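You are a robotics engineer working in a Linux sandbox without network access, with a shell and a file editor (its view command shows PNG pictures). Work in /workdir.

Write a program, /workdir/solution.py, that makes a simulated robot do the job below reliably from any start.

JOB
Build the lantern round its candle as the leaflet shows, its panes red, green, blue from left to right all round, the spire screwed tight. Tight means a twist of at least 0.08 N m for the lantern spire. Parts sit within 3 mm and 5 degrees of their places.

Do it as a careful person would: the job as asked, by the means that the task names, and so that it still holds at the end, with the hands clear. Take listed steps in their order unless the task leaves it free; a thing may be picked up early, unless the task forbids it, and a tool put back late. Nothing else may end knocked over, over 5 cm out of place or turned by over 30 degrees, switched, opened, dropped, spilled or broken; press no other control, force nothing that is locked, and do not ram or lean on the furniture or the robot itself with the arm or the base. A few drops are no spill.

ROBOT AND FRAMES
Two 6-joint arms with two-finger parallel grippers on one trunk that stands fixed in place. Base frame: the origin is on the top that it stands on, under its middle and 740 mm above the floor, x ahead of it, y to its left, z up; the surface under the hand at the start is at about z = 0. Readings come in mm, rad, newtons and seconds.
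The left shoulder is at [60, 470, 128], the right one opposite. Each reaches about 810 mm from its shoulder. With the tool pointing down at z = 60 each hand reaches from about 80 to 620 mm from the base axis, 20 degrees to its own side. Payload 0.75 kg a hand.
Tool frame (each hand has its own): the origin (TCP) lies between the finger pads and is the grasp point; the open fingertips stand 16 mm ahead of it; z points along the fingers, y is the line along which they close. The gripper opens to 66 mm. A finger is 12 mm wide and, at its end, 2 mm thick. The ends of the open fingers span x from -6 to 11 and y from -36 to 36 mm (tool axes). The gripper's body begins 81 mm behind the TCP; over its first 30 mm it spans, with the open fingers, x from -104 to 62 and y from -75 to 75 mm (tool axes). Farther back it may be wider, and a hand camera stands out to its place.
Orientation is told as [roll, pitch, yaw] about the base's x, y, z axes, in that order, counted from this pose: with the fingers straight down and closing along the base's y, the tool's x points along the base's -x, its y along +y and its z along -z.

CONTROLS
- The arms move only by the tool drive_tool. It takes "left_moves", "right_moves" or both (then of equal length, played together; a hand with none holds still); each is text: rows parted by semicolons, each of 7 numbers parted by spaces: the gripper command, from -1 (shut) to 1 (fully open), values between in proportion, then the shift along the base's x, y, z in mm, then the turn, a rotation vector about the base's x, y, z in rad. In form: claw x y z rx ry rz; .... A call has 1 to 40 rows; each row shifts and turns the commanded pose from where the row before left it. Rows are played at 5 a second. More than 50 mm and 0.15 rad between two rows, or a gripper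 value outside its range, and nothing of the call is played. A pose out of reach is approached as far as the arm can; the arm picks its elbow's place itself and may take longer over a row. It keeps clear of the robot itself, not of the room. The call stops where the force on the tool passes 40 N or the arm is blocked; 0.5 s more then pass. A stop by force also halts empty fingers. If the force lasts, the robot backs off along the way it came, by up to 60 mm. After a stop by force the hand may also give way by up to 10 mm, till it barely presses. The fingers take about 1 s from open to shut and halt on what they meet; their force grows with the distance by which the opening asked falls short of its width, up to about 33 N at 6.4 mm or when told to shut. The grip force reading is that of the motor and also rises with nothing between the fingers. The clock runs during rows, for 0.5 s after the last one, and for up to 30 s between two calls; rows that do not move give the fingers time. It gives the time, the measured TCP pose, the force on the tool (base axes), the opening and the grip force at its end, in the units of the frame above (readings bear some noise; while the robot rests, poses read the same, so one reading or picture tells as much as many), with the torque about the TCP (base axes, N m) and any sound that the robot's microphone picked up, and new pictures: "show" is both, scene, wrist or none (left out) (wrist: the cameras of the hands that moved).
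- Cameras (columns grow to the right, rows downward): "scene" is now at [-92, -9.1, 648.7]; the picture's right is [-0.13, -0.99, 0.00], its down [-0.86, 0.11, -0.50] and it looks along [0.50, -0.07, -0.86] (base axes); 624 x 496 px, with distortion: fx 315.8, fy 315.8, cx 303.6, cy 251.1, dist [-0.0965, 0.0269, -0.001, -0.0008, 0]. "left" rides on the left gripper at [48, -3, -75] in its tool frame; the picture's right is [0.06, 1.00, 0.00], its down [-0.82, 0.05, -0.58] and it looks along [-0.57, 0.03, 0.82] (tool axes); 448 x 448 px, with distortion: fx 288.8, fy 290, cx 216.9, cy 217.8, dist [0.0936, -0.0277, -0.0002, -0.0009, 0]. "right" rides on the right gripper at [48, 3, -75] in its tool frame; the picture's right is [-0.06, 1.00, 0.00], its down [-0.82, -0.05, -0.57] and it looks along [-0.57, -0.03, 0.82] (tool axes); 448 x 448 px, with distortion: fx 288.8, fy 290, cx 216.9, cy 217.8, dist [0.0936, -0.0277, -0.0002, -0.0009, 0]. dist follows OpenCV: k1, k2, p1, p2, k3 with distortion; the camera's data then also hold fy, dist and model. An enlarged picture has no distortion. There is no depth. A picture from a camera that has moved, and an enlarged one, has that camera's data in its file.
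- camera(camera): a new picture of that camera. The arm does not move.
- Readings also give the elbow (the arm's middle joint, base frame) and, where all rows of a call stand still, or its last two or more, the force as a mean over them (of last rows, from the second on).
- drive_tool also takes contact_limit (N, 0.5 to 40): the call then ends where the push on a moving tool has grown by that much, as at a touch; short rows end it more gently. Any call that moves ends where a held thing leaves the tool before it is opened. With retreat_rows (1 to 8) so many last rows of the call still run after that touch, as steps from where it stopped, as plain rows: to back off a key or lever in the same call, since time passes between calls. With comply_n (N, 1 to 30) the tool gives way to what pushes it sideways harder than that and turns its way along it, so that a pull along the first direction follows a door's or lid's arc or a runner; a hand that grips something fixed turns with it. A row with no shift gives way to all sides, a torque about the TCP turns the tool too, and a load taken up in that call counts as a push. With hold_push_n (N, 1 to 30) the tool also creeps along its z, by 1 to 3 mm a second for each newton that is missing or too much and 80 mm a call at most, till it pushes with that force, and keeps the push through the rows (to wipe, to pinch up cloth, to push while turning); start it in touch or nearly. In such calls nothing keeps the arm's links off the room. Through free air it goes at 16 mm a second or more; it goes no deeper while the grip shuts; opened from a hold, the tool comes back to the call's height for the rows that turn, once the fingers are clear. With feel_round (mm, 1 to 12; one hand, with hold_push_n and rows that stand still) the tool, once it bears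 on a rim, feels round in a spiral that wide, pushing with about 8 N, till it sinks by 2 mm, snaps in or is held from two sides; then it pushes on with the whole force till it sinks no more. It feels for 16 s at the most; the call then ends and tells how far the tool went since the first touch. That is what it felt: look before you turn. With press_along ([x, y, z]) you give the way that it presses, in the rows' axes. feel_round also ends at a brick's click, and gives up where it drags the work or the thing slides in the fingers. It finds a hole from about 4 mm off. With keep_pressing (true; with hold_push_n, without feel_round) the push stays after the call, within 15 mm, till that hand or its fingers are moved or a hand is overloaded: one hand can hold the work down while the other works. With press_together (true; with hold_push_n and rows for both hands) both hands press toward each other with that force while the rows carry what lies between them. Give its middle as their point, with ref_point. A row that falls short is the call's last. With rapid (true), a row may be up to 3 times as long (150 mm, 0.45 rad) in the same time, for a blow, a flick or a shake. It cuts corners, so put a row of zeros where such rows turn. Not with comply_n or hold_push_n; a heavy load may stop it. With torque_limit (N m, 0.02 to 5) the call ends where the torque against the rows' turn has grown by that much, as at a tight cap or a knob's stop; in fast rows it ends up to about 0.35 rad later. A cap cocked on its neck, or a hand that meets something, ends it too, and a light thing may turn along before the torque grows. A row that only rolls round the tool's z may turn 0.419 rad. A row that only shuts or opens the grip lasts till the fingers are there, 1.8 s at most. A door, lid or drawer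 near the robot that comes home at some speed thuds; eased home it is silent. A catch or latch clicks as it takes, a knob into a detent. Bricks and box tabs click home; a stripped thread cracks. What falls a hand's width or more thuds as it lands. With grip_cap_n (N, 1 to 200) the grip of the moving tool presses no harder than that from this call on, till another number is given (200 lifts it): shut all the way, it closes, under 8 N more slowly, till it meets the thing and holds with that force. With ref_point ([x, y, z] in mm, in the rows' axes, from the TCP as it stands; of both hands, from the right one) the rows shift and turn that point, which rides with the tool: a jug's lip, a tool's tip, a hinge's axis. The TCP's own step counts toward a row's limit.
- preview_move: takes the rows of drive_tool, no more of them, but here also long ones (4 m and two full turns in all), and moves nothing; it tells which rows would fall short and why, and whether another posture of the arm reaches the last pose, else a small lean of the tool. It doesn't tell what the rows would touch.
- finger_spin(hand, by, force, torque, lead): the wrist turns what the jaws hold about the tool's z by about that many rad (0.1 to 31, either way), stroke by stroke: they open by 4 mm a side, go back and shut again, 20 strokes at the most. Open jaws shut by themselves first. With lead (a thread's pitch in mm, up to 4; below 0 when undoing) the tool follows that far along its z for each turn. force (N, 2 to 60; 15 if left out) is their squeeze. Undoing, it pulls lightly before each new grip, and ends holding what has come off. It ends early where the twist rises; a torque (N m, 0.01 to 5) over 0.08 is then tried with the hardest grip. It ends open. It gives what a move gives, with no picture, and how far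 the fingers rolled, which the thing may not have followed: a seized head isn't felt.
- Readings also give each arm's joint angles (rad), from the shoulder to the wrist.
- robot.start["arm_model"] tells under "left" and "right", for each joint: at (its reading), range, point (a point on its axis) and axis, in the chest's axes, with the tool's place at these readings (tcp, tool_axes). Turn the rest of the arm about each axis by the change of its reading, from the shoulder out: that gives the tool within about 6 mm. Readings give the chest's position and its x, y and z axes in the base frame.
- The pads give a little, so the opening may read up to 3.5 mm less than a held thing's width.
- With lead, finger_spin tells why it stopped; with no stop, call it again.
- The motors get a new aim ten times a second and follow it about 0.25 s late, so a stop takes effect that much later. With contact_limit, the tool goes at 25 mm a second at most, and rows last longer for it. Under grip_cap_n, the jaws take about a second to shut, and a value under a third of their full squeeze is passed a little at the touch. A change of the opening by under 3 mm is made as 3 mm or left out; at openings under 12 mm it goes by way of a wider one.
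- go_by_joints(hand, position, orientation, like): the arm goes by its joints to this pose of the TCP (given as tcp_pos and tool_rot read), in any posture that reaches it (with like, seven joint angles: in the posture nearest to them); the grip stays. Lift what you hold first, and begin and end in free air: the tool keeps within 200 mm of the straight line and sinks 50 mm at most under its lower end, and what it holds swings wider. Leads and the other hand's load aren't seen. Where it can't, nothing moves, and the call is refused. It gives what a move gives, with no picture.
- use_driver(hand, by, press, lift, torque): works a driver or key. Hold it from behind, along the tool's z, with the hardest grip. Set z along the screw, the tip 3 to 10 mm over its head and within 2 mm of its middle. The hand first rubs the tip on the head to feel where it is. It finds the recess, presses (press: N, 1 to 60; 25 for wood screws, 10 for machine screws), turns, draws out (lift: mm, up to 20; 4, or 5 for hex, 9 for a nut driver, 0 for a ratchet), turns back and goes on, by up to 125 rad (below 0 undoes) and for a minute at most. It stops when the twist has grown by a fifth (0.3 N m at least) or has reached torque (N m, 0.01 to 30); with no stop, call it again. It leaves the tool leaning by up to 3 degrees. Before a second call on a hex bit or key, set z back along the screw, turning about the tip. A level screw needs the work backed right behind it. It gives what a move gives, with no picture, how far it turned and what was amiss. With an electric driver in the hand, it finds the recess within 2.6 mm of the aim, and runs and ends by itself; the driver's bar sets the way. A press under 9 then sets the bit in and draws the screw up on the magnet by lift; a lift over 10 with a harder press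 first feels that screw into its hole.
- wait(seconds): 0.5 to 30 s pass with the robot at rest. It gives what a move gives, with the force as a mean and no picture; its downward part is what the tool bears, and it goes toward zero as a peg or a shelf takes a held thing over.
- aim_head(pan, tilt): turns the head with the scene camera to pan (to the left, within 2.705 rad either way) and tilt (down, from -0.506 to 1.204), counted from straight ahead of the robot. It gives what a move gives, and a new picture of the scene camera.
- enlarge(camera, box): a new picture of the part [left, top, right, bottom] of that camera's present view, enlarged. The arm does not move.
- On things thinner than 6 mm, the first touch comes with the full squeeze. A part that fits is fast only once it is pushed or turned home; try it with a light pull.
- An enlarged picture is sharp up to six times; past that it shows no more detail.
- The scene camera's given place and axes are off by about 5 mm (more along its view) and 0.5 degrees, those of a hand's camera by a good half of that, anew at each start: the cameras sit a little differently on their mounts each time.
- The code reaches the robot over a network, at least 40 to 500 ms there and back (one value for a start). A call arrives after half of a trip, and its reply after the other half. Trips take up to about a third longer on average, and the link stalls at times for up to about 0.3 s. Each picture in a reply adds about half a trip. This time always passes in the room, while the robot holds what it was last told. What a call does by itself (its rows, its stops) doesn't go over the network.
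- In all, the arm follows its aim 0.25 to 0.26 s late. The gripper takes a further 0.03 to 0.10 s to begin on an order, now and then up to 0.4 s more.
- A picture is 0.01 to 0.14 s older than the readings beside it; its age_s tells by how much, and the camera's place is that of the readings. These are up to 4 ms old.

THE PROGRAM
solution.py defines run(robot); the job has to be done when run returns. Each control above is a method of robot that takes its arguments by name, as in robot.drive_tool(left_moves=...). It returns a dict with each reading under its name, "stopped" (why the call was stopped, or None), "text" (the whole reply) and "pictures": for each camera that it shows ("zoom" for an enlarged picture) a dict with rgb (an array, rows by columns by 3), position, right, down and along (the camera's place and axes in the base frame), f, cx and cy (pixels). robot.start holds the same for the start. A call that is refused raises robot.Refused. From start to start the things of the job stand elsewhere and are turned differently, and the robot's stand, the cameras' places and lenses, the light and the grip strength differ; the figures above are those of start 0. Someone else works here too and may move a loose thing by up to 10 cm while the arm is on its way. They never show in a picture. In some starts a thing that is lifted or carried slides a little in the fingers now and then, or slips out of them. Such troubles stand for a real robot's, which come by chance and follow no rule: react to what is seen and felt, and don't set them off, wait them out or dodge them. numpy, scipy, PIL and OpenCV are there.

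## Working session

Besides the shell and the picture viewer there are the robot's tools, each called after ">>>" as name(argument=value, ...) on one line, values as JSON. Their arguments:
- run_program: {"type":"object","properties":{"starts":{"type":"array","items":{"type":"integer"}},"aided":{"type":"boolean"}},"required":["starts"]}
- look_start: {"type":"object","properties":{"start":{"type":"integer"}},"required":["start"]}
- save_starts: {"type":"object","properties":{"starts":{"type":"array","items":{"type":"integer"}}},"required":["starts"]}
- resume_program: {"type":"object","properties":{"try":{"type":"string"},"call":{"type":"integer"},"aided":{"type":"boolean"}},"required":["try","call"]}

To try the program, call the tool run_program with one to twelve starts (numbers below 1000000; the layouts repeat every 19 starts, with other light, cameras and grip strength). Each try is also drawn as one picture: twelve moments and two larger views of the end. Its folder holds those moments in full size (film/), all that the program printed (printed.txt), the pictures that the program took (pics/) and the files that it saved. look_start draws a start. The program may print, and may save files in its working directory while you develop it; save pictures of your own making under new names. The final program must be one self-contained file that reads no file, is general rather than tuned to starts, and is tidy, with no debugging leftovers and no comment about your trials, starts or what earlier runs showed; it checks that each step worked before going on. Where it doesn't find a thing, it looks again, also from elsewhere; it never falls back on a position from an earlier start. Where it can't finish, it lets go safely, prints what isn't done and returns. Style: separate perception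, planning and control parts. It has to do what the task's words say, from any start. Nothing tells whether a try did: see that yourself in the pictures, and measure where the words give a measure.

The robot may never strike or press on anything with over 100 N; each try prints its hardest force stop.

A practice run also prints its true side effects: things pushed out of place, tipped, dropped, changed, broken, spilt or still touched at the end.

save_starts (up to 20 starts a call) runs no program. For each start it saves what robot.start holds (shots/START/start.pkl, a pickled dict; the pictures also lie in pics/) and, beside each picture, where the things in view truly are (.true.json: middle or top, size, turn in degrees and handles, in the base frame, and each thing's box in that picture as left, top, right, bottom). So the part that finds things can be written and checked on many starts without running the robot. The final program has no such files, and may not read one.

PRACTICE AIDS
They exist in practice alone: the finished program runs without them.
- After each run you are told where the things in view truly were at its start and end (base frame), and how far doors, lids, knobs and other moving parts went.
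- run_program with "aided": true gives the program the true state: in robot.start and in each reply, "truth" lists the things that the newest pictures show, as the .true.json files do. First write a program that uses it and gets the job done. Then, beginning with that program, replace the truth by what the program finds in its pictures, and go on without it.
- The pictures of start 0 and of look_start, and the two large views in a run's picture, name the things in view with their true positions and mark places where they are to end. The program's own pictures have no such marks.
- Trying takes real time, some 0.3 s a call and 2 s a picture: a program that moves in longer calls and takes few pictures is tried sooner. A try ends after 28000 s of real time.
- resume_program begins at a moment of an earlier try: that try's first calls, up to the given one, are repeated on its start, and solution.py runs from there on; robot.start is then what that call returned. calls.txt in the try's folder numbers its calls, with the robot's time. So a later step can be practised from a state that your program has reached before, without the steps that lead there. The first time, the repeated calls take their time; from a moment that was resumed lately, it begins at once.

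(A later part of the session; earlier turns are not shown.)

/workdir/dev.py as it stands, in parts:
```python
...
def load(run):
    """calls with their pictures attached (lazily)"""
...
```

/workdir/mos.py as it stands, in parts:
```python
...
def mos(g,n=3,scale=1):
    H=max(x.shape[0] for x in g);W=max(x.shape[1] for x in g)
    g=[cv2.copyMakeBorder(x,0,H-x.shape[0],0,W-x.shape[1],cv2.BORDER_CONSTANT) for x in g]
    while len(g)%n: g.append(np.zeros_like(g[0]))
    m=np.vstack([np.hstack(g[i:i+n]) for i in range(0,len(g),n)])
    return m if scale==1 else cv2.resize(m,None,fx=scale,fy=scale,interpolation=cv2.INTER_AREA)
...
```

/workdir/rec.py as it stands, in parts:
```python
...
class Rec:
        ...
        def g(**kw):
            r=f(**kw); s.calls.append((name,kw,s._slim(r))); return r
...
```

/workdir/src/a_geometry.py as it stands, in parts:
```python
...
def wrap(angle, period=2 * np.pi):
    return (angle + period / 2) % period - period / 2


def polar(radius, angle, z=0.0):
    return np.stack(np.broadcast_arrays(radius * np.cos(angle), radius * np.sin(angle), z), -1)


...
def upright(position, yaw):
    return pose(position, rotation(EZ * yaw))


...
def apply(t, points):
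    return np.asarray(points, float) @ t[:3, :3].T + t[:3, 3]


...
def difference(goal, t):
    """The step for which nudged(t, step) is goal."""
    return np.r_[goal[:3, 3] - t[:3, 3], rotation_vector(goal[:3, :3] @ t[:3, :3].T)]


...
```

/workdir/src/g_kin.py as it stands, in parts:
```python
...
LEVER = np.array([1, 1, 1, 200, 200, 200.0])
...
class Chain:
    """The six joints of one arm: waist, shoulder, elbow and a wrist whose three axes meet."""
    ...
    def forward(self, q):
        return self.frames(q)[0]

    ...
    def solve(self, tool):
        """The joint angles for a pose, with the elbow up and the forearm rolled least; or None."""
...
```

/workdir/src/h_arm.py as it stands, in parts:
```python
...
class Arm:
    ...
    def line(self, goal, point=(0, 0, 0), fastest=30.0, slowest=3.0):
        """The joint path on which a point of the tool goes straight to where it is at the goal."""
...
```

```bash
cd /workdir && cat src/g_kin.py src/h_arm.py exp.py
```

```text
from a_geometry import *
# =============================================================================
# Control: the arms' kinematics
# =============================================================================

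JOINTS = [0, 1, 3, 4, 5, 6]
LEVER = np.array([1, 1, 1, 200, 200, 200.0])


def tool_pose(position, angles):
    return pose(position, Rotation.from_euler("xyz", angles).as_matrix() @ FINGERS_DOWN)


class Chain:
    """The six joints of one arm: waist, shoulder, elbow and a wrist whose three axes meet."""

    def __init__(self, start, side):
        model = start["arm_model"][side]
        chest = pose(start["chest position"], np.array(start["chest axes"], float).T)
        self.limits = np.array(model["range"])[JOINTS]
        self.points = apply(chest, np.array(model["point"])[JOINTS])
        self.axes = unit(np.array(model["axis"])[JOINTS]) @ chest[:3, :3].T
        self.tool = chest @ pose(model["tcp"], Rotation.from_matrix(np.array(model["tool_axes"]).T).as_matrix())
        self.tool, self.points, self.axes = self.frames(-np.array(model["at"])[JOINTS])
        self.shoulder = self.points[1]
        self.wrist_in_tool = apply(inverse(self.tool), self.points[4])

    def frames(self, q):
        """The tool's pose, and a point on the axis and the axis of each joint."""
        moved = np.eye(4)
        points, axes = [], []
        for point, axis, angle in zip(self.points, self.axes, q):
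            points.append(apply(moved, point))
            axes.append(moved[:3, :3] @ axis)
            about = rotation(axis * angle)
            moved = moved @ pose(point - about @ point, about)
        return moved @ self.tool, np.array(points), np.array(axes)

    def forward(self, q):
        return self.frames(q)[0]

    def jacobian(self, q):
        tool, points, axes = self.frames(q)
        return np.vstack([np.cross(axes, tool[:3, 3] - points).T, axes.T])

    def step(self, q, error):
        """The change of the joint angles that moves the tool by a small error."""
        jacobian = self.jacobian(q) * LEVER[:, None]
        return np.linalg.solve(jacobian.T @ jacobian + np.eye(6), jacobian.T @ (error * LEVER))

    def stretch(self, tool):
        """How far the wrist is from the shoulder."""
        return np.linalg.norm(apply(tool, self.wrist_in_tool) - self.shoulder)

    def solve(self, tool):
        """The joint angles for a pose, with the elbow up and the forearm rolled least; or None."""
        upper, fore = self.points[2] - self.shoulder, self.points[4] - self.points[2]
        wrist = apply(tool, self.wrist_in_tool) - self.shoulder
        a, b, c = np.linalg.norm([upper, fore, wrist], axis=1)
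        if not abs(a - b) < c < a + b:
            return None
        upper_rise = np.arctan2(wrist[2], np.hypot(*wrist[:2])) + np.arccos((a * a + c * c - b * b) / (2 * a * c))
        fore_rise = upper_rise - np.arccos((c * c - a * a - b * b) / (2 * a * b))
        q0 = -heading(wrist)
        q1 = np.arctan2(upper[2], upper[0]) - upper_rise
        q2 = np.arctan2(fore[2], fore[0]) - fore_rise - q1
        frame = np.c_[self.axes[3], self.axes[4], np.cross(self.axes[3], self.axes[4])]
        forearm = rotation(self.axes[0] * q0) @ rotation(self.axes[1] * (q1 + q2))
        m = frame.T @ forearm.T @ tool[:3, :3] @ self.tool[:3, :3].T @ frame
        sign = 1.0 if m[2, 0] < 0 else -1.0
        return np.array([q0, q1, q2, np.arctan2(sign * m[1, 0], -sign * m[2, 0]),
                         sign * np.arccos(np.clip(m[0, 0], -1, 1)), np.arctan2(sign * m[0, 1], sign * m[0, 2])])
from g_kin import *
from c_parts import *
from d_fit import *
# =============================================================================
# Control: moving one arm
# =============================================================================

FULL_OPENING = 66.0
CAMERA_MOUNTS = {"left": pose((47.86, -2.63, -74.92), rotation((-0.4903, -0.4616, 1.4599))),
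                 "right": pose((47.65, 2.9, -75.71), rotation((-0.4692, -0.498, 1.5744)))}
DEAD_BAND = np.array([4, 22, 7, 6, 5, 6]) * 1e-3
SAG_PER_MM = np.array([0, 4e-5, 3e-5, 0, 0, 0])
ROW_SHIFT, ROW_TURN, ROWS_PER_CALL = 49.0, 0.148, 40


class Trouble(Exception):
    """A step did not work."""


class Link:
    """The robot and its newest readings."""

    def __init__(self, robot):
        self.robot = robot
        self.readings = dict(robot.start)

    def call(self, name, **arguments):
        try:
            reply = getattr(self.robot, name)(**arguments)
        except self.robot.Refused as refusal:
            raise Trouble(f"{name} was refused: {refusal}")
        self.readings.update(reply)
        return reply

    def picture(self, camera, box=None):
        if box is None:
            return self.call("camera", camera=camera)["pictures"][camera]
        return self.call("enlarge", camera=camera, box=[int(round(v)) for v in box])["pictures"]["zoom"]


def eased(length, fastest, slowest):
    """The fractions of a way that are done after each row, with gentle steps at both ends."""
    first, last = [], []
    step = slowest
    while sum(first) + sum(last) < length:
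        last.append(step)
        if sum(first) + sum(last) < length:
            first.append(min(fastest, 2 * step))
        step = min(fastest, 2 * step)
    steps = np.array(first + last[::-1] or [1.0])
    return np.cumsum(steps) / steps.sum()


class Arm:
    """One arm. Joint angles are in terms of the readings; tool poses are the true ones.

    A joint stands still while its aim lies within a dead band round a point that gravity shifts.
    Aims lead by that much, and both amounts are learned from where the joints come to rest.
    """

    def __init__(self, link, side):
        self.link, self.side = link, side
        self.chain = Chain(link.robot.start, side)
        self.offsets = np.zeros(6)
        self.mount = CAMERA_MOUNTS[side]
        self.band, self.bias = DEAD_BAND.copy(), np.zeros(6)
        self.claw = 1.0
        self.aim = None

    def reading(self, name):
        return np.array(self.link.readings[f"{self.side}_{name}"], float)

    @property
    def q(self):
        """The joint angles, refined by the tool's pose, which is read more finely."""
        q = self.reading("joint angles")[JOINTS]
        error = difference(tool_pose(self.reading("tcp_pos"), self.reading("tool_rot")), self.chain.forward(q))
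        return q + self.chain.step(q, error)

    @property
    def width(self):
        return float(self.reading("width"))

    @property
    def tool(self):
        return self.tool_at(self.q)

    def tool_at(self, q):
        return self.chain.forward(q + self.offsets)

    def joints_for(self, tool, seed):
        q = self.chain.solve(tool, seed + self.offsets)
        if q is None:
            raise Trouble(f"the {self.side} arm cannot reach a pose")
        return q - self.offsets

    def idle_aim(self, q):
        """The aim in the middle of the dead band."""
        return q + SAG_PER_MM * self.chain.jacobian(q)[2] - self.bias

    def regain_aim(self):
        """Sets the commanded pose, which the robot does not report, to a known one."""
        aim = self.idle_aim(self.q)
        goal = self.chain.forward(aim)
        angles = Rotation.from_matrix(goal[:3, :3] @ FINGERS_DOWN).as_euler("xyz")
        self.link.call("go_by_joints", hand=self.side, position=goal[:3, 3].tolist(), orientation=angles.tolist(),
                       like=np.insert(aim, 2, 0.0).tolist())
        self.aim = aim

    def play(self, aims, **options):
        """Sends joint aims, one a row. Tells whether all of them were played."""
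        if self.aim is None:
            self.regain_aim()
        rows, before = [], self.aim
        for aim in aims:
            step = difference(self.chain.forward(aim), self.chain.forward(before))
            count = 1 + int(max(np.linalg.norm(step[:3]) / ROW_SHIFT, np.linalg.norm(step[3:]) / ROW_TURN))
            rows += [" ".join(f"{v:.6f}" for v in (self.claw, *step / count))] * count
            before = aim
        self.aim = None
        for k in range(0, len(rows), ROWS_PER_CALL):
            reply = self.link.call("drive_tool", **{f"{self.side}_moves": ";".join(rows[k:k + ROWS_PER_CALL])}, **options)
            if reply["stopped"] or "reach" in reply["text"]:
                return False
        self.aim = before
        return True

    def follow(self, path, free=True, **options):
        """Takes the joints through the path, one entry a row. Tells whether all of it was played."""
        if self.aim is None:
            self.regain_aim()
        path = np.vstack([self.q, path])
        steps = np.diff(path, axis=0)
        moving = np.ptp(path, axis=0) > 0.002
        sense, aims = np.zeros(6), []
        for q, step in zip(path, np.vstack([steps, np.zeros(6)])):
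            sense = np.where(moving & (np.abs(step) > 1e-4), np.sign(step), sense)
            aims.append(self.idle_aim(q) + sense * self.band)
        played = self.play(aims, **options)
        if played and free:
            turned = (path[-1] - path[max(0, len(path) - 6):]) * sense
            error = np.clip(self.q - path[-1], -0.015, 0.015) * (turned.max(0) > 0.008)
            self.bias += 0.4 * error
            self.band = np.clip(self.band - 0.15 * sense * error, 0.5 * DEAD_BAND, 2 * DEAD_BAND)
        return played

    def line(self, goal, point=(0, 0, 0), fastest=30.0, slowest=3.0):
        """The joint path on which a point of the tool goes straight to where it is at the goal."""
        start, q, path = self.tool @ pose(point), self.q, []
        step = difference(goal @ pose(point), start)
        for done in eased(np.linalg.norm(step * LEVER), fastest, slowest):
            q = self.joints_for(nudged(start, done * step) @ inverse(pose(point)), q)
            path.append(q)

    def arrive(self, path):
        """Follows a path through free air and checks that the arm got to its end."""
        if not self.follow(path) or np.abs(self.q - path[-1]).max() > 0.05:
            raise Trouble(f"the {self.side} arm was held up: {self.link.readings['stopped']}")

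    def move(self, goal, **pace):
        self.arrive(self.line(goal, **pace))

    def swing(self, goal):
        """Goes straight in joint space to the given joint angles."""
        q = self.q
        samples = [self.chain.forward(q + s * (goal - q)) for s in np.linspace(0, 1, 9)]
        steps = np.array([difference(b, a) for a, b in zip(samples, samples[1:])])
        length = 8 * max(np.linalg.norm(steps[:, :3], axis=1).max(), 310 * np.linalg.norm(steps[:, 3:], axis=1).max())
        self.arrive(q + eased(length, 43.0, 6.0)[:, None] * (goal - q))

    def open_to(self, width, **options):
        self.claw = 2 * width / FULL_OPENING - 1
        if self.aim is None:
            self.regain_aim()
        self.play([self.aim], **options)

    def camera_at(self, q):
        return self.tool_at(q) @ self.mount

    def look(self, box=(0, 0, 448, 448)):
        return View(self.link.picture(self.side, box), self.camera_at(self.q))

    def fingers(self, margin=1.0):
        return gripper_shape(self.width), self.tool, margin
"""development helpers for experiments"""
import sys,pickle,os; sys.path[:0]=['/workdir','/workdir/src']
from f_calibration import *
from rec import Rec
np.set_printoptions(precision=2,suppress=True,linewidth=200)
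DD=np.array([1,1,1,57.3,57.3,57.3])
def orient(az,tilt=0,roll=0): return rotation(EZ*az)@rotation(-EY*tilt)@rotation(EZ*roll)@FINGERS_DOWN
def azimuth(arm,p): return heading(np.asarray(p)-arm.chain.points[1])
def sight(arm,R,target,dist,a=15*DEG):
    return pose(np.asarray(target)-R@(dist*np.array([-np.sin(a),0,np.cos(a)])+arm.mount[:3,3]),R)
def posture(arm,tool):
    w=apply(tool,(0,0,-200))-arm.chain.points[1]
    if np.linalg.norm(w)>600: return None
    q=np.array([-heading(w),0.4,1.0,0,1.7-np.arcsin(np.clip(tool[:2,2]@unit(w[:2]),-1,1)),0])
    x=(turn_between(tool[:3,2],-EZ)@tool[:3,0]); q[5]=wrap(heading(-x)+q[0])
    q=arm.chain.solve(tool,q)
    if q is None: return None
    q=q-arm.offsets; q[5]=wrap(q[5])
    if (q<arm.chain.limits[:,0]+0.04).any() or (q>arm.chain.limits[:,1]-0.04).any(): return None
    return q
def go(arm,tool):
    q=posture(arm,tool); assert q is not None,('unreachable',tool[:3,3]); arm.swing(q)
    print(' go',tool[:3,3],'err',(arm.q-q)*1000)
def truth(link,name):
    return [t for t in link.readings.get('truth',[]) if name in t['name']]
def tpose(t,dyaw=0): return upright([*t['centre'][:2],t['foot_top_z'][0]],np.radians(t['yaw']+dyaw))
def see_foot(arm,foot,reach=10,yaws=(0,),screens=()):
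    v=arm.look(); sc=[arm.fingers(),*screens]
    G=best_guesses(v,FOOT,[foot@turn(EZ,a*DEG) for a in yaws],reach,sc,grain=1.5)[0]
    f=fit([v],FOOT,G,spread(20,0.1),5,sc); f=fit([v],FOOT,f.pose,spread(20,0.1),2,sc)
    return v,f
def calibrate(arm,foot,specs=((0,0),(25,90),(25,-90),(20,160))):
    S=[]; az=azimuth(arm,foot[:3,3])
    for tilt,roll in specs:
        for extra in (0,10,20,30):
            T=sight(arm,orient(az,(tilt+extra)*DEG,roll*DEG),foot[:3,3]+(0,0,25),260)
            if posture(arm,T) is not None: break
        go(arm,T)
        v,f=see_foot(arm,foot if not S else est,45 if not S else 25,(-8,-4,0,4,8))
        if not S:
            w=View(arm.link.picture(arm.side,(60,110,388,330)),CAMERA_MOUNTS[arm.side])
            arm.mount,sup=camera_mount(w,arm.width); print('mount',difference(arm.mount,CAMERA_MOUNTS[arm.side])*DD,sup)
        S.append((arm.q,inverse(v.camera)@f.pose))
        arm.offsets,est,worst=joint_offsets(arm,S,foot)
        print('support %.2f'%f.support,'offsets',arm.offsets*1000,'foot',difference(est,foot)*DD,'worst %.2f'%worst)
    return est
def stash(robot,arms,name,**extra):
    pickle.dump(dict(arms={s:{k:getattr(a,k) for k in('offsets','mount','band','bias','claw','aim','chain')} for s,a in arms.items()},**extra),open(f'{name}.pkl','wb'))
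    print('STASH',name,'after call',len(robot.calls)-1)
def setup(robot,saved=None):
    robot=Rec(robot); link=Link(robot)
    if saved:
        S=pickle.load(open(saved,'rb')); robot.start=dict(robot.start)
        st=pickle.load(open('/workdir/shots/0/start.pkl','rb'))
        for k,v in st.items(): robot.start.setdefault(k,v); link.readings.setdefault(k,v)
    arms={s:Arm(link,s) for s in('left','right')}
    if saved:
        for s,a in arms.items(): a.__dict__.update(S['arms'][s])
        return robot,link,arms,S
    return robot,link,arms
def state(arm,tag=''):
    print(tag,'t %.1f'%arm.link.readings['time_s'],'tcp',arm.tool[:3,3],'lag',None if arm.aim is None else (arm.idle_aim(arm.q)-arm.aim)*1000,'F',arm.reading('force'),'w',arm.width,arm.reading('grip_force'),arm.link.readings['stopped'])
def see_held(arm,shape,held,box,sig=(2.5,1,3),rot=(0.02,0.05,0.06),reach=3,v=None):
    v=v or arm.look(box); tool=arm.tool; sc=[arm.fingers()]
    f=fit([v],shape,tool@held,spread(sig,rot,tool[:3,:3]),reach,sc)
    return v,f,inverse(tool)@f.pose
def show(name,ims,n=3):
    import dev; cv2.imwrite(name+'.png',dev.mos(ims,n))
def ov(v,items,screens=()):
    import dev; return dev.overlay(v,items,1.4,screens)
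```

```bash
cd /workdir && cat dev.py rec.py mos.py solution.py; ls shots/0 shots/0/pics; cat shots/0/pics/000_scene.true.json | head -c 3000; python3 -c "
import pickle
s=pickle.load(open('shots/0/start.pkl','rb'))
print(s.keys()); print(s['arm_model']); print(s['text'][:3000])"
```

```text
import sys,pickle,glob,json
sys.path.insert(0,'/workdir/src'); sys.path.insert(0,'/workdir')
from d_fit import *
from mos import mos
np.set_printoptions(precision=2,suppress=True,linewidth=200)
def overlay(view,items,scale=2,screens=()):
    im=cv2.resize(view.rgb[...,::-1],None,fx=scale,fy=scale,interpolation=cv2.INTER_CUBIC)
    for shape,where in items:
        o=Outline(view,shape,where,screens)
        if not len(o.points): continue
        o.search(2); g,t,_=o.match(where,1.5)
        for p,tt in zip(o.pixels,t):
            q=((p+0.5)*scale-0.5)*16
            cv2.circle(im,(int(q[0]),int(q[1])),20,(0,255,0) if tt>0.15 else (255,0,255),-1,cv2.LINE_AA,4)
    return im
def shape_fit(build,params,groups,free,tols=(3,2,1.2,0.8,0.5,0.3,0.3),screens=lambda g:(),prior=None):
    """groups: list of [views,pose]; refines params[free] and poses; tols in mm"""
    params=dict(params)
    for tol in tols:
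        nP=len(free); N=nP+6*len(groups)
        H=np.eye(N)*1e-3;b=np.zeros(N); H[:nP,:nP]+=np.eye(nP)*(1.0/tol**2)
        cache={}
        def shapes(extra):
            key=str(extra)
            if key not in cache: cache[key]=(build(**params,**extra),[build(**{**params,k:params[k]+1e-3},**extra) for k in free])
            return cache[key]
        ss=[];
        for gi,g in enumerate(groups):
            views,where=g[:2]
            sl=np.r_[np.arange(nP),nP+6*gi+np.arange(6)]
            if prior is not None: H[nP+6*gi:nP+6*gi+6,nP+6*gi:nP+6*gi+6]+=prior
            if len(g)>2 and prior is not None: b[nP+6*gi:nP+6*gi+6]+=prior@difference(g[2],where)
            for v in views:
                shape,alts=shapes(getattr(v,'extra',{}))
                o=Outline(v,shape,where,screens(g))
                if not len(o.points): continue
                tp=max(1.5,tol*np.median(o.scale));o.search(tp)
                gap,tr,J=o.match(where,tp)
                eye=apply(inverse(where),v.eye)
                Js=[]
                for a in alts:
                    P=a.edges(eye)[0]
                    Js.append(((v.project(apply(where,P[o.keep]))-o.pixels)*o.normals).sum(1)/1e-3 if len(P)==len(o.keep) else 0*gap)
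                J=np.c_[np.array(Js).T.reshape(len(gap),nP),J];w=tr*o.weights/(0.5*tp)**2
                H[np.ix_(sl,sl)]+=J.T@(J*w[:,None]);b[sl]+=J.T@(w*gap);ss.append(np.c_[gap,tr])
        d=np.linalg.solve(H,b)
        for i,k in enumerate(free):params[k]+=d[i]
        for gi,g in enumerate(groups):g[1]=nudged(g[1],d[nP+6*gi:nP+6*gi+6])
        ss=np.vstack(ss)
    sd=np.sqrt(np.diag(np.linalg.inv(H)))
    print('rms px %.2f support %.2f'%(np.sqrt((ss[:,0]**2*ss[:,1]).sum()/ss[:,1].sum()),(ss[:,1]>0.15).mean()),{k:'%.2f+-%.2f'%(params[k],sd[i]) for i,k in enumerate(free)})
    return params
def pnp(view,P,U):
    K=np.array([[view.f,0,view.cx],[0,view.f,view.cy],[0,0,1]])
    ok,r,t=cv2.solvePnP(np.array(P,float),np.array(U,float),K,None,flags=cv2.SOLVEPNP_SQPNP)
    return view.camera@pose(t.ravel(),rotation(r.ravel()))
def load(run):
    """calls with their pictures attached (lazily)"""
    import os
    d=sorted(glob.glob(f'/workdir/runs/{run:03d}_*'))[0]
    calls,notes=pickle.load(open(d+'/rec.pkl','rb'))
    files=sorted(glob.glob(d+'/pics/*.png'),key=lambda f:int(os.path.basename(f).split('_')[0]))
    files=[f for f in files if not os.path.basename(f).startswith('000_')]
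    it=iter(files)
    for name,kw,r in calls[1:]:
        r['files']=[next(it,None) for _ in r['pics']]
    return calls,notes
def picture(f):
    p=json.load(open(f[:-4]+'.json')); p['rgb']=cv2.imread(f)[...,::-1].copy(); return p
def plot(series,title='',size=(300,220),line=True):
    W,H=size; im=np.full((H,W,3),255,np.uint8)
    series=[(np.arange(len(y)) if x is None else np.array(x,float),np.array(y,float)) for x,y in series]
    X=np.concatenate([s[0] for s in series]);Y=np.concatenate([s[1] for s in series])
    x0,x1,y0,y1=X.min(),X.max()+1e-9,Y.min(),Y.max()+1e-9
    for (x,y),c in zip(series,[(200,0,0),(0,0,220),(0,150,0),(0,0,0),(200,0,200)]):
        P=np.c_[10+(x-x0)/(x1-x0)*(W-20),H-20-(y-y0)/(y1-y0)*(H-40)].astype(np.int32)
        if line: cv2.polylines(im,[P],False,c,1,cv2.LINE_AA)
        for p in P: cv2.circle(im,tuple(int(a) for a in p),2,c,-1)
    cv2.putText(im,f'{title} y {y0:.1f}..{y1:.1f}',(4,12),0,0.42,(0,0,0),1,cv2.LINE_AA);cv2.putText(im,f'x {x0:.2f}..{x1:.2f}',(4,H-4),0,0.42,(0,0,0),1,cv2.LINE_AA)
    cv2.rectangle(im,(0,0),(W-1,H-1),(128,128,128)); return im

import inspect
defaults=lambda f:{k:float(v.default) for k,v in inspect.signature(f).parameters.items() if v.default is not inspect._empty}
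"""development only: records calls"""
import pickle,time
class Rec:
    def __init__(s,robot):
        s._r=robot; s.start=robot.start; s.Refused=robot.Refused; s.calls=[('start',{},s._slim(robot.start))]; s.n=0; s.notes=[]
    def _slim(s,r):
        o={k:v for k,v in r.items() if k not in('pictures',)}
        o['pics']=list(r.get('pictures',{})); return o
    def __getattr__(s,name):
        f=getattr(s._r,name)
        def g(**kw):
            r=f(**kw); s.calls.append((name,kw,s._slim(r))); return r
        return g
    def note(s,**kw): s.notes.append(dict(call=len(s.calls)-1,**kw))
    def save(s): pickle.dump((s.calls,s.notes),open('rec.pkl','wb'))
import cv2,numpy as np,sys
def mos(g,n=3,scale=1):
    H=max(x.shape[0] for x in g);W=max(x.shape[1] for x in g)
    g=[cv2.copyMakeBorder(x,0,H-x.shape[0],0,W-x.shape[1],cv2.BORDER_CONSTANT) for x in g]
    while len(g)%n: g.append(np.zeros_like(g[0]))
    m=np.vstack([np.hstack(g[i:i+n]) for i in range(0,len(g),n)])
    return m if scale==1 else cv2.resize(m,None,fx=scale,fy=scale,interpolation=cv2.INTER_AREA)
if __name__=='__main__':
    n=int(sys.argv[1]); cv2.imwrite('/workdir/view/a.png',mos([cv2.imread(f) for f in sys.argv[2:]],n))
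import sys; sys.path[:0]=['/workdir','/workdir/src']
from exp import *
def run(robot):
    robot,link,arms,S=setup(robot,'/workdir/runs/007_start0/cal.pkl'); L,R=arms['left'],arms['right']
    def shot(arm,k,box=(0,0,448,448),**kw): arm.look(box); robot.note(k=k,cam=arm.camera_at(arm.q),L=L.tool,R=R.tool,**kw)
    import exp
    def go(a,T):
        try: exp.go(a,T)
        except AssertionError as e: print(e)
    try:
        c=np.array([255,-320,20.])
        for tilt,roll,d in((0,140,300),(-10,-90,300)):
            go(R,sight(R,orient(azimuth(R,c),tilt*DEG,roll*DEG),c,d,a=20*DEG)); shot(R,'pane rack')
        c=np.array([248,277,20.])
        for tilt,roll,d in((10,0,300),(10,90,300)):
            go(L,sight(L,orient(azimuth(L,c),tilt*DEG,roll*DEG),c,d,a=20*DEG)); shot(L,'post rack')
        go(L,pose((200,400,300),orient(0,40*DEG))); shot(L,'leaflet')
        c=np.array([330,-170,290.])
        go(L,sight(L,orient(azimuth(L,c),85*DEG),c,400,a=20*DEG))
        az=azimuth(L,c)
        for yaw in (az+np.pi/2,az+np.pi,az+np.pi*0.75):
            go(R,pose(c-(0,0,90),orient(yaw))); shot(L,'gripper',(80,0,360,280))
        R.open_to(0); shot(L,'gripper',(80,0,360,280))
        go(R,pose((330,-400,280),FINGERS_DOWN))
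        go(L,pose((280,250,250),orient(-130*DEG,60*DEG))); shot(L,'pole')
    finally: robot.save()
shots/0:
pics
start.pkl

shots/0/pics:
000_left.json
000_left.png
000_left.true.json
000_right.json
000_right.png
000_right.true.json
000_scene.json
000_scene.png
000_scene.true.json
{"time_s": 0.0, "things": [{"name": "lantern foot", "centre": [207.0, 67.0, 17.0], "size": [152.0, 176.0, 33.0], "yaw": -107.0, "tilt": 0, "foot_top_z": [0.0, 33.0], "box": [214, 252, 289, 324]}, {"name": "candle stub", "centre": [135.0, -138.0, 30.0], "size": [22.0, 22.0, 60.0], "yaw": -128.0, "tilt": 0, "foot_top_z": [0.0, 60.0], "box": [343, 290, 357, 310]}, {"name": "lantern post", "centre": [204.0, 327.0, 66.0], "size": [16.0, 16.0, 112.0], "yaw": 15.0, "tilt": 0, "foot_top_z": [10.0, 122.0], "box": [106, 273, 136, 300]}, {"name": "lantern post", "centre": [219.0, 269.0, 66.0], "size": [16.0, 16.0, 112.0], "yaw": 15.0, "tilt": 0, "foot_top_z": [10.0, 122.0], "box": [136, 263, 163, 290]}, {"name": "lantern post", "centre": [234.0, 211.0, 66.0], "size": [16.0, 16.0, 112.0], "yaw": 15.0, "tilt": 0, "foot_top_z": [10.0, 122.0], "box": [166, 253, 189, 281]}, {"name": "lantern post", "centre": [262.0, 343.0, 66.0], "size": [16.0, 16.0, 112.0], "yaw": 15.0, "tilt": 0, "foot_top_z": [10.0, 122.0], "box": [103, 248, 132, 277]}, {"name": "lantern post", "centre": [277.0, 285.0, 66.0], "size": [16.0, 16.0, 112.0], "yaw": 15.0, "tilt": 0, "foot_top_z": [10.0, 122.0], "box": [132, 239, 159, 267]}, {"name": "lantern post", "centre": [292.0, 227.0, 66.0], "size": [16.0, 16.0, 112.0], "yaw": 15.0, "tilt": 0, "foot_top_z": [10.0, 122.0], "box": [161, 230, 184, 259]}, {"name": "red pane", "centre": [219.0, -301.0, 57.0], "size": [52.0, 3.0, 94.0], "yaw": -124.0, "tilt": 1, "foot_top_z": [10.0, 104.0], "box":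 [400, 234, 434, 263]}, {"name": "green pane", "centre": [231.0, -408.0, 57.0], "size": [52.0, 3.0, 94.0], "yaw": -124.0, "tilt": 1, "foot_top_z": [10.0, 104.0], "box": [441, 224, 477, 253]}, {"name": "blue pane", "centre": [264.0, -233.0, 57.0], "size": [52.0, 3.0, 94.0], "yaw": -124.0, "tilt": 1, "foot_top_z": [10.0, 104.0], "box": [367, 220, 397, 249]}, {"name": "red pane", "centre": [322.0, -271.0, 57.0], "size": [52.0, 3.0, 94.0], "yaw": -124.0, "tilt": 1, "foot_top_z": [10.0, 104.0], "box": [376, 198, 406, 227]}, {"name": "green pane", "centre": [173.0, -369.0, 57.0], "size": [52.0, 3.0, 94.0], "yaw": -124.0, "tilt": 1, "foot_top_z": [10.0, 104.0], "box": [434, 249, 471, 277]}, {"name": "blue pane", "centre": [277.0, -340.0, 57.0], "size": [52.0, 3.0, 94.0], "yaw": -124.0, "tilt": 1, "foot_top_z": [10.0, 104.0], "box": [408, 211, 442, 239]}, {"name": "lantern roof", "centre": [499.0, -228.0, 40.0], "size": [127.0, 147.0, 80.0], "yaw": 82.0, "tilt": 0, "foot_top_z": [0.0, 80.0], "box": [330, 157, 378, 199]}, {"name": "lantern spire", "centre": [79.0, 208.0, 14.0], "size": [28.0, 28.0, 42.0], "yaw": -166.0, "tilt": 90, "foot_top_z": [0.0, 28.0], "box": [179, 339, 195, 361]}]}dict_keys(['stopped', 'text', 'time_s', 'left_tcp_pos', 'left_tool_rot', 'left_force', 'left_wrist_torque', 'left_width', 'left_grip_force', 'left_joint angles', 'left_elbow', 'right_tcp_pos', 'right_tool_rot', 'right_force', 'right_wrist_torque', 'right_width', 'right_grip_force', 'right_joint angles', 'right_elbow', 'chest position', 'chest axes', 'head pan, tilt', 'pictures', 'arm_model'])
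{'left': {'at': [0.89117, 0.23632, 0.0, 1.15384, 0.00035, 1.76523, 0.8889], 'range': [[-3.05433, 3.05433], [-1.81514, 1.22173], [0.0, 0.0], [0.03491, 3.10669], [-3.05433, 3.05433], [-1.8326, 2.19911], [-3.05433, 3.05433]], 'point': [[60.0, 470.0, -48.0], [60.0, 470.0, 0.0], [60.0, 470.0, 0.0], [140.5, 370.4, 277.8], [264.2, 217.3, 313.7], [326.0, 140.8, 331.7], [325.1, 141.9, 226.9]], 'axis': [[0.0, 0.0, -1.0], [0.7778, 0.6286, 0.0], [0.0, 0.0, 0.0], [0.7778, 0.6286, 0.0], [-0.6183, 0.7651, -0.1797], [0.7778, 0.6285, -0.0003], [0.0088, -0.0105, 0.9999]], 'slides': [False, False, False, False, False, False, False], 'tcp': [324.3, 142.9, 131.9], 'tool_axes': [[-1.0, 0.0014, 0.008], [0.0015, 0.9999, 0.0105], [-0.008, 0.0105, -0.9999]]}, 'right': {'at': [0.00244, -0.06545, 0.0, 1.55666, -0.00175, 1.6619, 0.00209], 'range': [[-3.05433, 3.05433], [-1.81514, 1.22173], [0.0, 0.0], [0.03491, 3.10669], [-3.05433, 3.05433], [-1.8326, 2.19911], [-3.05433, 3.05433]], 'point': [[60.0, -470.0, -48.0], [60.0, -470.0, 0.0], [60.0, -470.0, 0.0], [99.8, -469.9, 303.3], [299.1, -469.4, 319.2], [398.8, -469.2, 327.2], [397.6, -469.3, 222.4]], 'axis': [[0.0, 0.0, 1.0], [-0.0025, 1.0, 0.0], [0.0, 0.0, 0.0], [-0.0025, 1.0, 0.0], [0.9968, 0.0025, 0.0795], [-0.0023, 1.0, -0.0018], [-0.0115, -0.0018, -0.9999]], 'slides': [False, False, False, False, False, False, False], 'tcp': [396.6, -469.5, 127.4], 'tool_axes': [[-0.9999, 0.0006, 0.0107], [0.0006, 1.0, -0.0018], [-0.0107, -0.0018, -0.9999]]}}
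time_s: 0.0
left_tcp_pos: [324.2, 142.9, 259.9]
left_tool_rot: [0.011, 0.009, -0.002]
left_force: [0.3, 0.1, -0.7]
left_wrist_torque: [0.0, -0.02, -0.01]
left_width: 66.0
left_grip_force: 0.2
left_joint angles: [0.892, 0.236, 0.0, 1.154, 0.0, 1.765, 0.888]
left_elbow: [141.0, 369.9, 405.9]
right_tcp_pos: [396.5, -469.7, 255.2]
right_tool_rot: [-0.002, 0.01, 0.0]
right_force: [-0.2, 0.3, 0.8]
right_wrist_torque: [-0.03, -0.03, -0.01]
right_width: 66.0
right_grip_force: 0.1
right_joint angles: [0.002, -0.066, 0.0, 1.557, -0.002, 1.662, 0.002]
right_elbow: [99.9, -470.0, 430.9]
chest position: [0.1, -0.0, 128.0]
chest axes: [[1.0, 0.0, 0.0], [0.0, 1.0, 0.0], [0.0, 0.0, 1.0]]
head pan, tilt: [-0.133, 1.045]
```

View /workdir/start0/pics/000_scene.png

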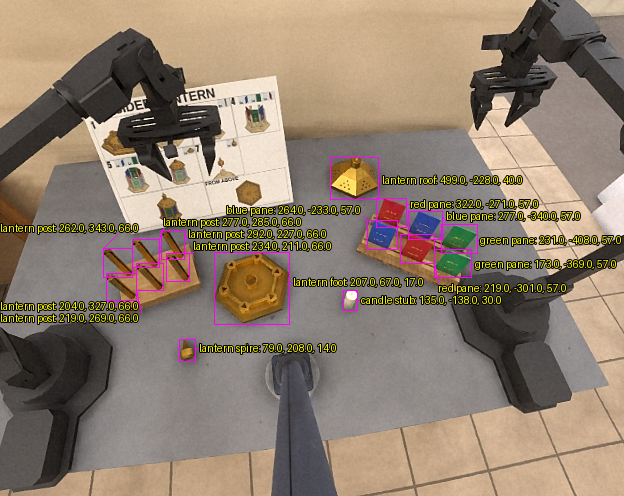

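```bash
cd /workdir && sed -i 's/        q0 = -heading(wrist)/        q0 = heading(wrist) * np.sign(self.axes[0][2])/' src/g_kin.py && cat > t8.py <<'E'
from exp import *
rng=np.random.default_rng(0)
for n in (0,5):
  st=pickle.load(open(f'shots/{n}/start.pkl','rb'))
  for side in('left','right'):
    c=Chain(st,side); E=[];Q=[]
    print(side,c.points.round(1).tolist(),c.axes.round(3).tolist(),c.wrist_in_tool)
    for i in range(300):
        q=np.array([rng.uniform(-2,2),rng.uniform(-0.5,1),rng.uniform(0.5,2),rng.uniform(-1.4,1.4),rng.uniform(-1.7,2),rng.uniform(-3,3)])
        T=c.forward(q); s=c.solve(T)
        if apply(T,c.wrist_in_tool)[:2]@[0,0]!=0: pass
        E.append(np.abs(difference(c.forward(s),T)*LEVER).max()); Q.append(np.abs(wrap(s-q)).max())
    print(np.percentile(E,[50,99,100]),np.percentile(Q,[50,90,99,100]))
E
python3 t8.py
```

```text
left [[60.1, 470.0, 80.0], [60.1, 470.0, 128.0], [119.6, 470.0, 428.1], [119.6, 470.0, 628.1], [119.6, 470.0, 728.1], [119.5, 470.0, 832.9]] [[0.0, 0.0, -1.0], [-0.0, 1.0, 0.0], [-0.0, 1.0, -0.0], [0.0, 0.0, -1.0], [-0.0, 1.0, 0.0], [0.0, -0.0, -1.0]] [  -0.11   -0.02 -199.82]
[0.05 0.09 0.25] [0.   0.   0.01 3.14]
right [[60.1, -470.0, 80.0], [60.1, -470.0, 128.0], [119.7, -470.0, 428.0], [119.6, -470.0, 628.0], [119.6, -470.0, 728.0], [119.6, -470.0, 832.8]] [[0.0, 0.0, 1.0], [-0.0, 1.0, 0.0], [-0.0, 1.0, 0.0], [-0.0, 0.0, 1.0], [0.0, 1.0, 0.0], [-0.0, -0.0, 1.0]] [  -0.06   -0.06 -199.81]
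[0.08 0.55 1.9 ] [0.   0.   0.01 3.14]
left [[59.8, 470.2, 79.9], [59.8, 470.2, 127.9], [119.4, 470.3, 428.0], [119.5, 470.2, 627.9], [119.5, 470.3, 727.9], [119.4, 470.3, 832.6]] [[0.0, 0.0, -1.0], [-0.0, 1.0, 0.0], [-0.0, 1.0, -0.0], [-0.0, -0.0, -1.0], [-0.0, 1.0, -0.0], [-0.0, -0.0, -1.0]] [  -0.1    -0.01 -199.71]
[0.16 0.26 0.28] [0.   0.   0.01 3.14]
right [[60.2, -469.8, 79.9], [60.2, -469.8, 127.9], [119.7, -469.8, 428.0], [119.7, -469.8, 627.9], [119.7, -469.7, 728.0], [119.8, -469.8, 832.7]] [[0.0, 0.0, 1.0], [-0.0, 1.0, 0.0], [-0.0, 1.0, -0.0], [-0.0, 0.0, 1.0], [-0.0, 1.0, -0.0], [0.0, 0.0, 1.0]] [  -0.16    0.02 -199.72]
[0.1  0.25 0.28] [0.   0.   0.04 3.14]
```

```bash
cd /workdir && cat > layouts.py <<'E'
"""dev: truth of the saved starts"""
import json,glob,numpy as np
def things(n):
    out={}
    for cam in('scene','left','right'):
        for t in json.load(open(f'/workdir/shots/{n}/pics/000_{cam}.true.json'))['things']:
            out[(t['name'],tuple(t['centre']))]=t
    return list(out.values())
E
cat > t9.py <<'E'
from exp import *
from layouts import things
ims=[]
for n in range(19):
    T=things(n); g=lambda s:[t for t in T if s in t['name']]
    im=np.full((330,520,3),255,np.uint8); P=lambda p:(int(260-p[1]*0.45),int(300-p[0]*0.45))
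    cloud=[];kind=[]
    def rect(c,yaw,a,b,k):
        C=apply(upright((c[0],c[1],0),yaw*DEG),[[-a,-b,0],[a,-b,0],[a,b,0],[-a,b,0]])
        cv2.polylines(im,[np.array([P(p) for p in C])],True,(0,90,160),1)
        for p,q in zip(C,np.roll(C,1,0)):
            for s in np.linspace(0,1,30): cloud.append((p+s*(q-p))[:2]); kind.append(k)
    def circ(c,r,k,col):
        cv2.circle(im,P(c),int(r*0.45),col,1)
        if k:
          for a in np.arange(24)*15*DEG: cloud.append(np.array(c[:2])+polar(r,a)[:2]); kind.append(k)
    po,pa=g('post'),g('pane')
    if len(po)==6: rect(np.mean([t['centre'] for t in po],0),po[0]['yaw'],55,85,'rack')
    if len(pa)==6: rect(np.mean([t['centre'] for t in pa],0),pa[0]['yaw'],125,60,'rack')
    for s,r,col in(('roof',74,(0,150,200)),('candle',11,(0,0,0)),('spire',22,(0,0,255))):
        for t in g(s): circ(t['centre'],r,s,col)
    for t in g('spire'): cv2.line(im,P(t['centre']),P(t['centre']+polar(60,t['yaw']*DEG)),(0,0,255))
    circ((0,0),62,'pole',(99,99,99));circ((60,470),110,'base',(99,99,99));circ((60,-470),110,'base',(99,99,99))
    f=np.array(g('foot')[0]['centre'][:2]); circ(f,88,None,(0,180,0))
    cloud=np.array(cloud);kind=np.array(kind)
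    res=[]
    for ignore in((),('candle','spire')):
        C=cloud[~np.isin(kind,ignore)];best=(1e9,None)
        for x in range(140,340,5):
            for y in range(-120,140,5):
                p=np.array([x,y]);d=p-f;s=np.clip((C-f)@d/(d@d+1e-9),0,1)
                if np.linalg.norm(f+s[:,None]*d-C,axis=1).min()<min(98,np.linalg.norm(C-f,axis=1).min()-1):continue
                r,l=np.hypot(x-60,y+470),np.hypot(x-60,y-470)
                c=max(0,r-455)**2+0.5*max(0,l-500)**2+np.linalg.norm(d)
                if c<best[0]:best=(c,p,r,l)
        res.append(best)
    circ(res[0][1],88,None,(255,0,0))
    print(n,len(po),len(pa),'foot',f,[(b[1].tolist(),int(b[2]),int(b[3])) for b in res])
    cv2.putText(im,str(n),(5,20),0,0.7,(0,0,0),2);cv2.rectangle(im,(0,0),(519,329),(0,0,0));ims.append(im)
from mos import mos
cv2.imwrite('view/a.png',mos(ims,4,0.85))
E
python3 t9.py
```

```text
0 6 6 foot [207.  67.] [([160, -25], 456, 505), ([160, -25], 456, 505)]
1 6 6 foot [226. -33.] [([190, -30], 458, 516), ([160, -25], 456, 505)]
2 6 6 foot [211.  90.] [([155, 40], 518, 440), ([155, 40], 518, 440)]
3 6 6 foot [221.  96.] [([160, -25], 456, 505), ([160, -25], 456, 505)]
4 6 6 foot [254.  27.] [([160, -25], 456, 505), ([160, -25], 456, 505)]
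5 6 6 foot [272.  50.] [([255, -25], 485, 532), ([255, -25], 485, 532)]
6 6 6 foot [207. -76.] [([160, -25], 456, 505), ([160, -25], 456, 505)]
7 6 6 foot [296.  -1.] [([160, -25], 456, 505), ([160, -25], 456, 505)]
8 6 6 foot [ 229. -106.] [([150, -55], 424, 532), ([160, -25], 456, 505)]
9 6 6 foot [322.  57.] [([185, 20], 505, 467), ([160, 20], 500, 460)]
10 6 6 foot [319.  73.] [([245, 20], 523, 486), ([160, 10], 490, 470)]
11 6 6 foot [ 195. -107.] [([160, -25], 456, 505), ([160, -25], 456, 505)]
12 6 6 foot [165. 101.] [([155, 40], 518, 440), ([155, 40], 518, 440)]
13 6 6 foot [348.  86.] [([205, -5], 487, 496), ([205, -5], 487, 496)]
14 6 6 foot [338. -69.] [([160, -25], 456, 505), ([160, -25], 456, 505)]
15 6 6 foot [274.   0.] [([190, -30], 458, 516), ([160, -25], 456, 505)]
16 6 6 foot [325.  91.] [([265, -15], 499, 526), ([160, -25], 456, 505)]
17 6 6 foot [243. 145.] [([160, 5], 485, 475), ([160, 5], 485, 475)]
18 6 6 foot [324.  76.] [([160, -5], 475, 485), ([160, -5], 475, 485)]
```

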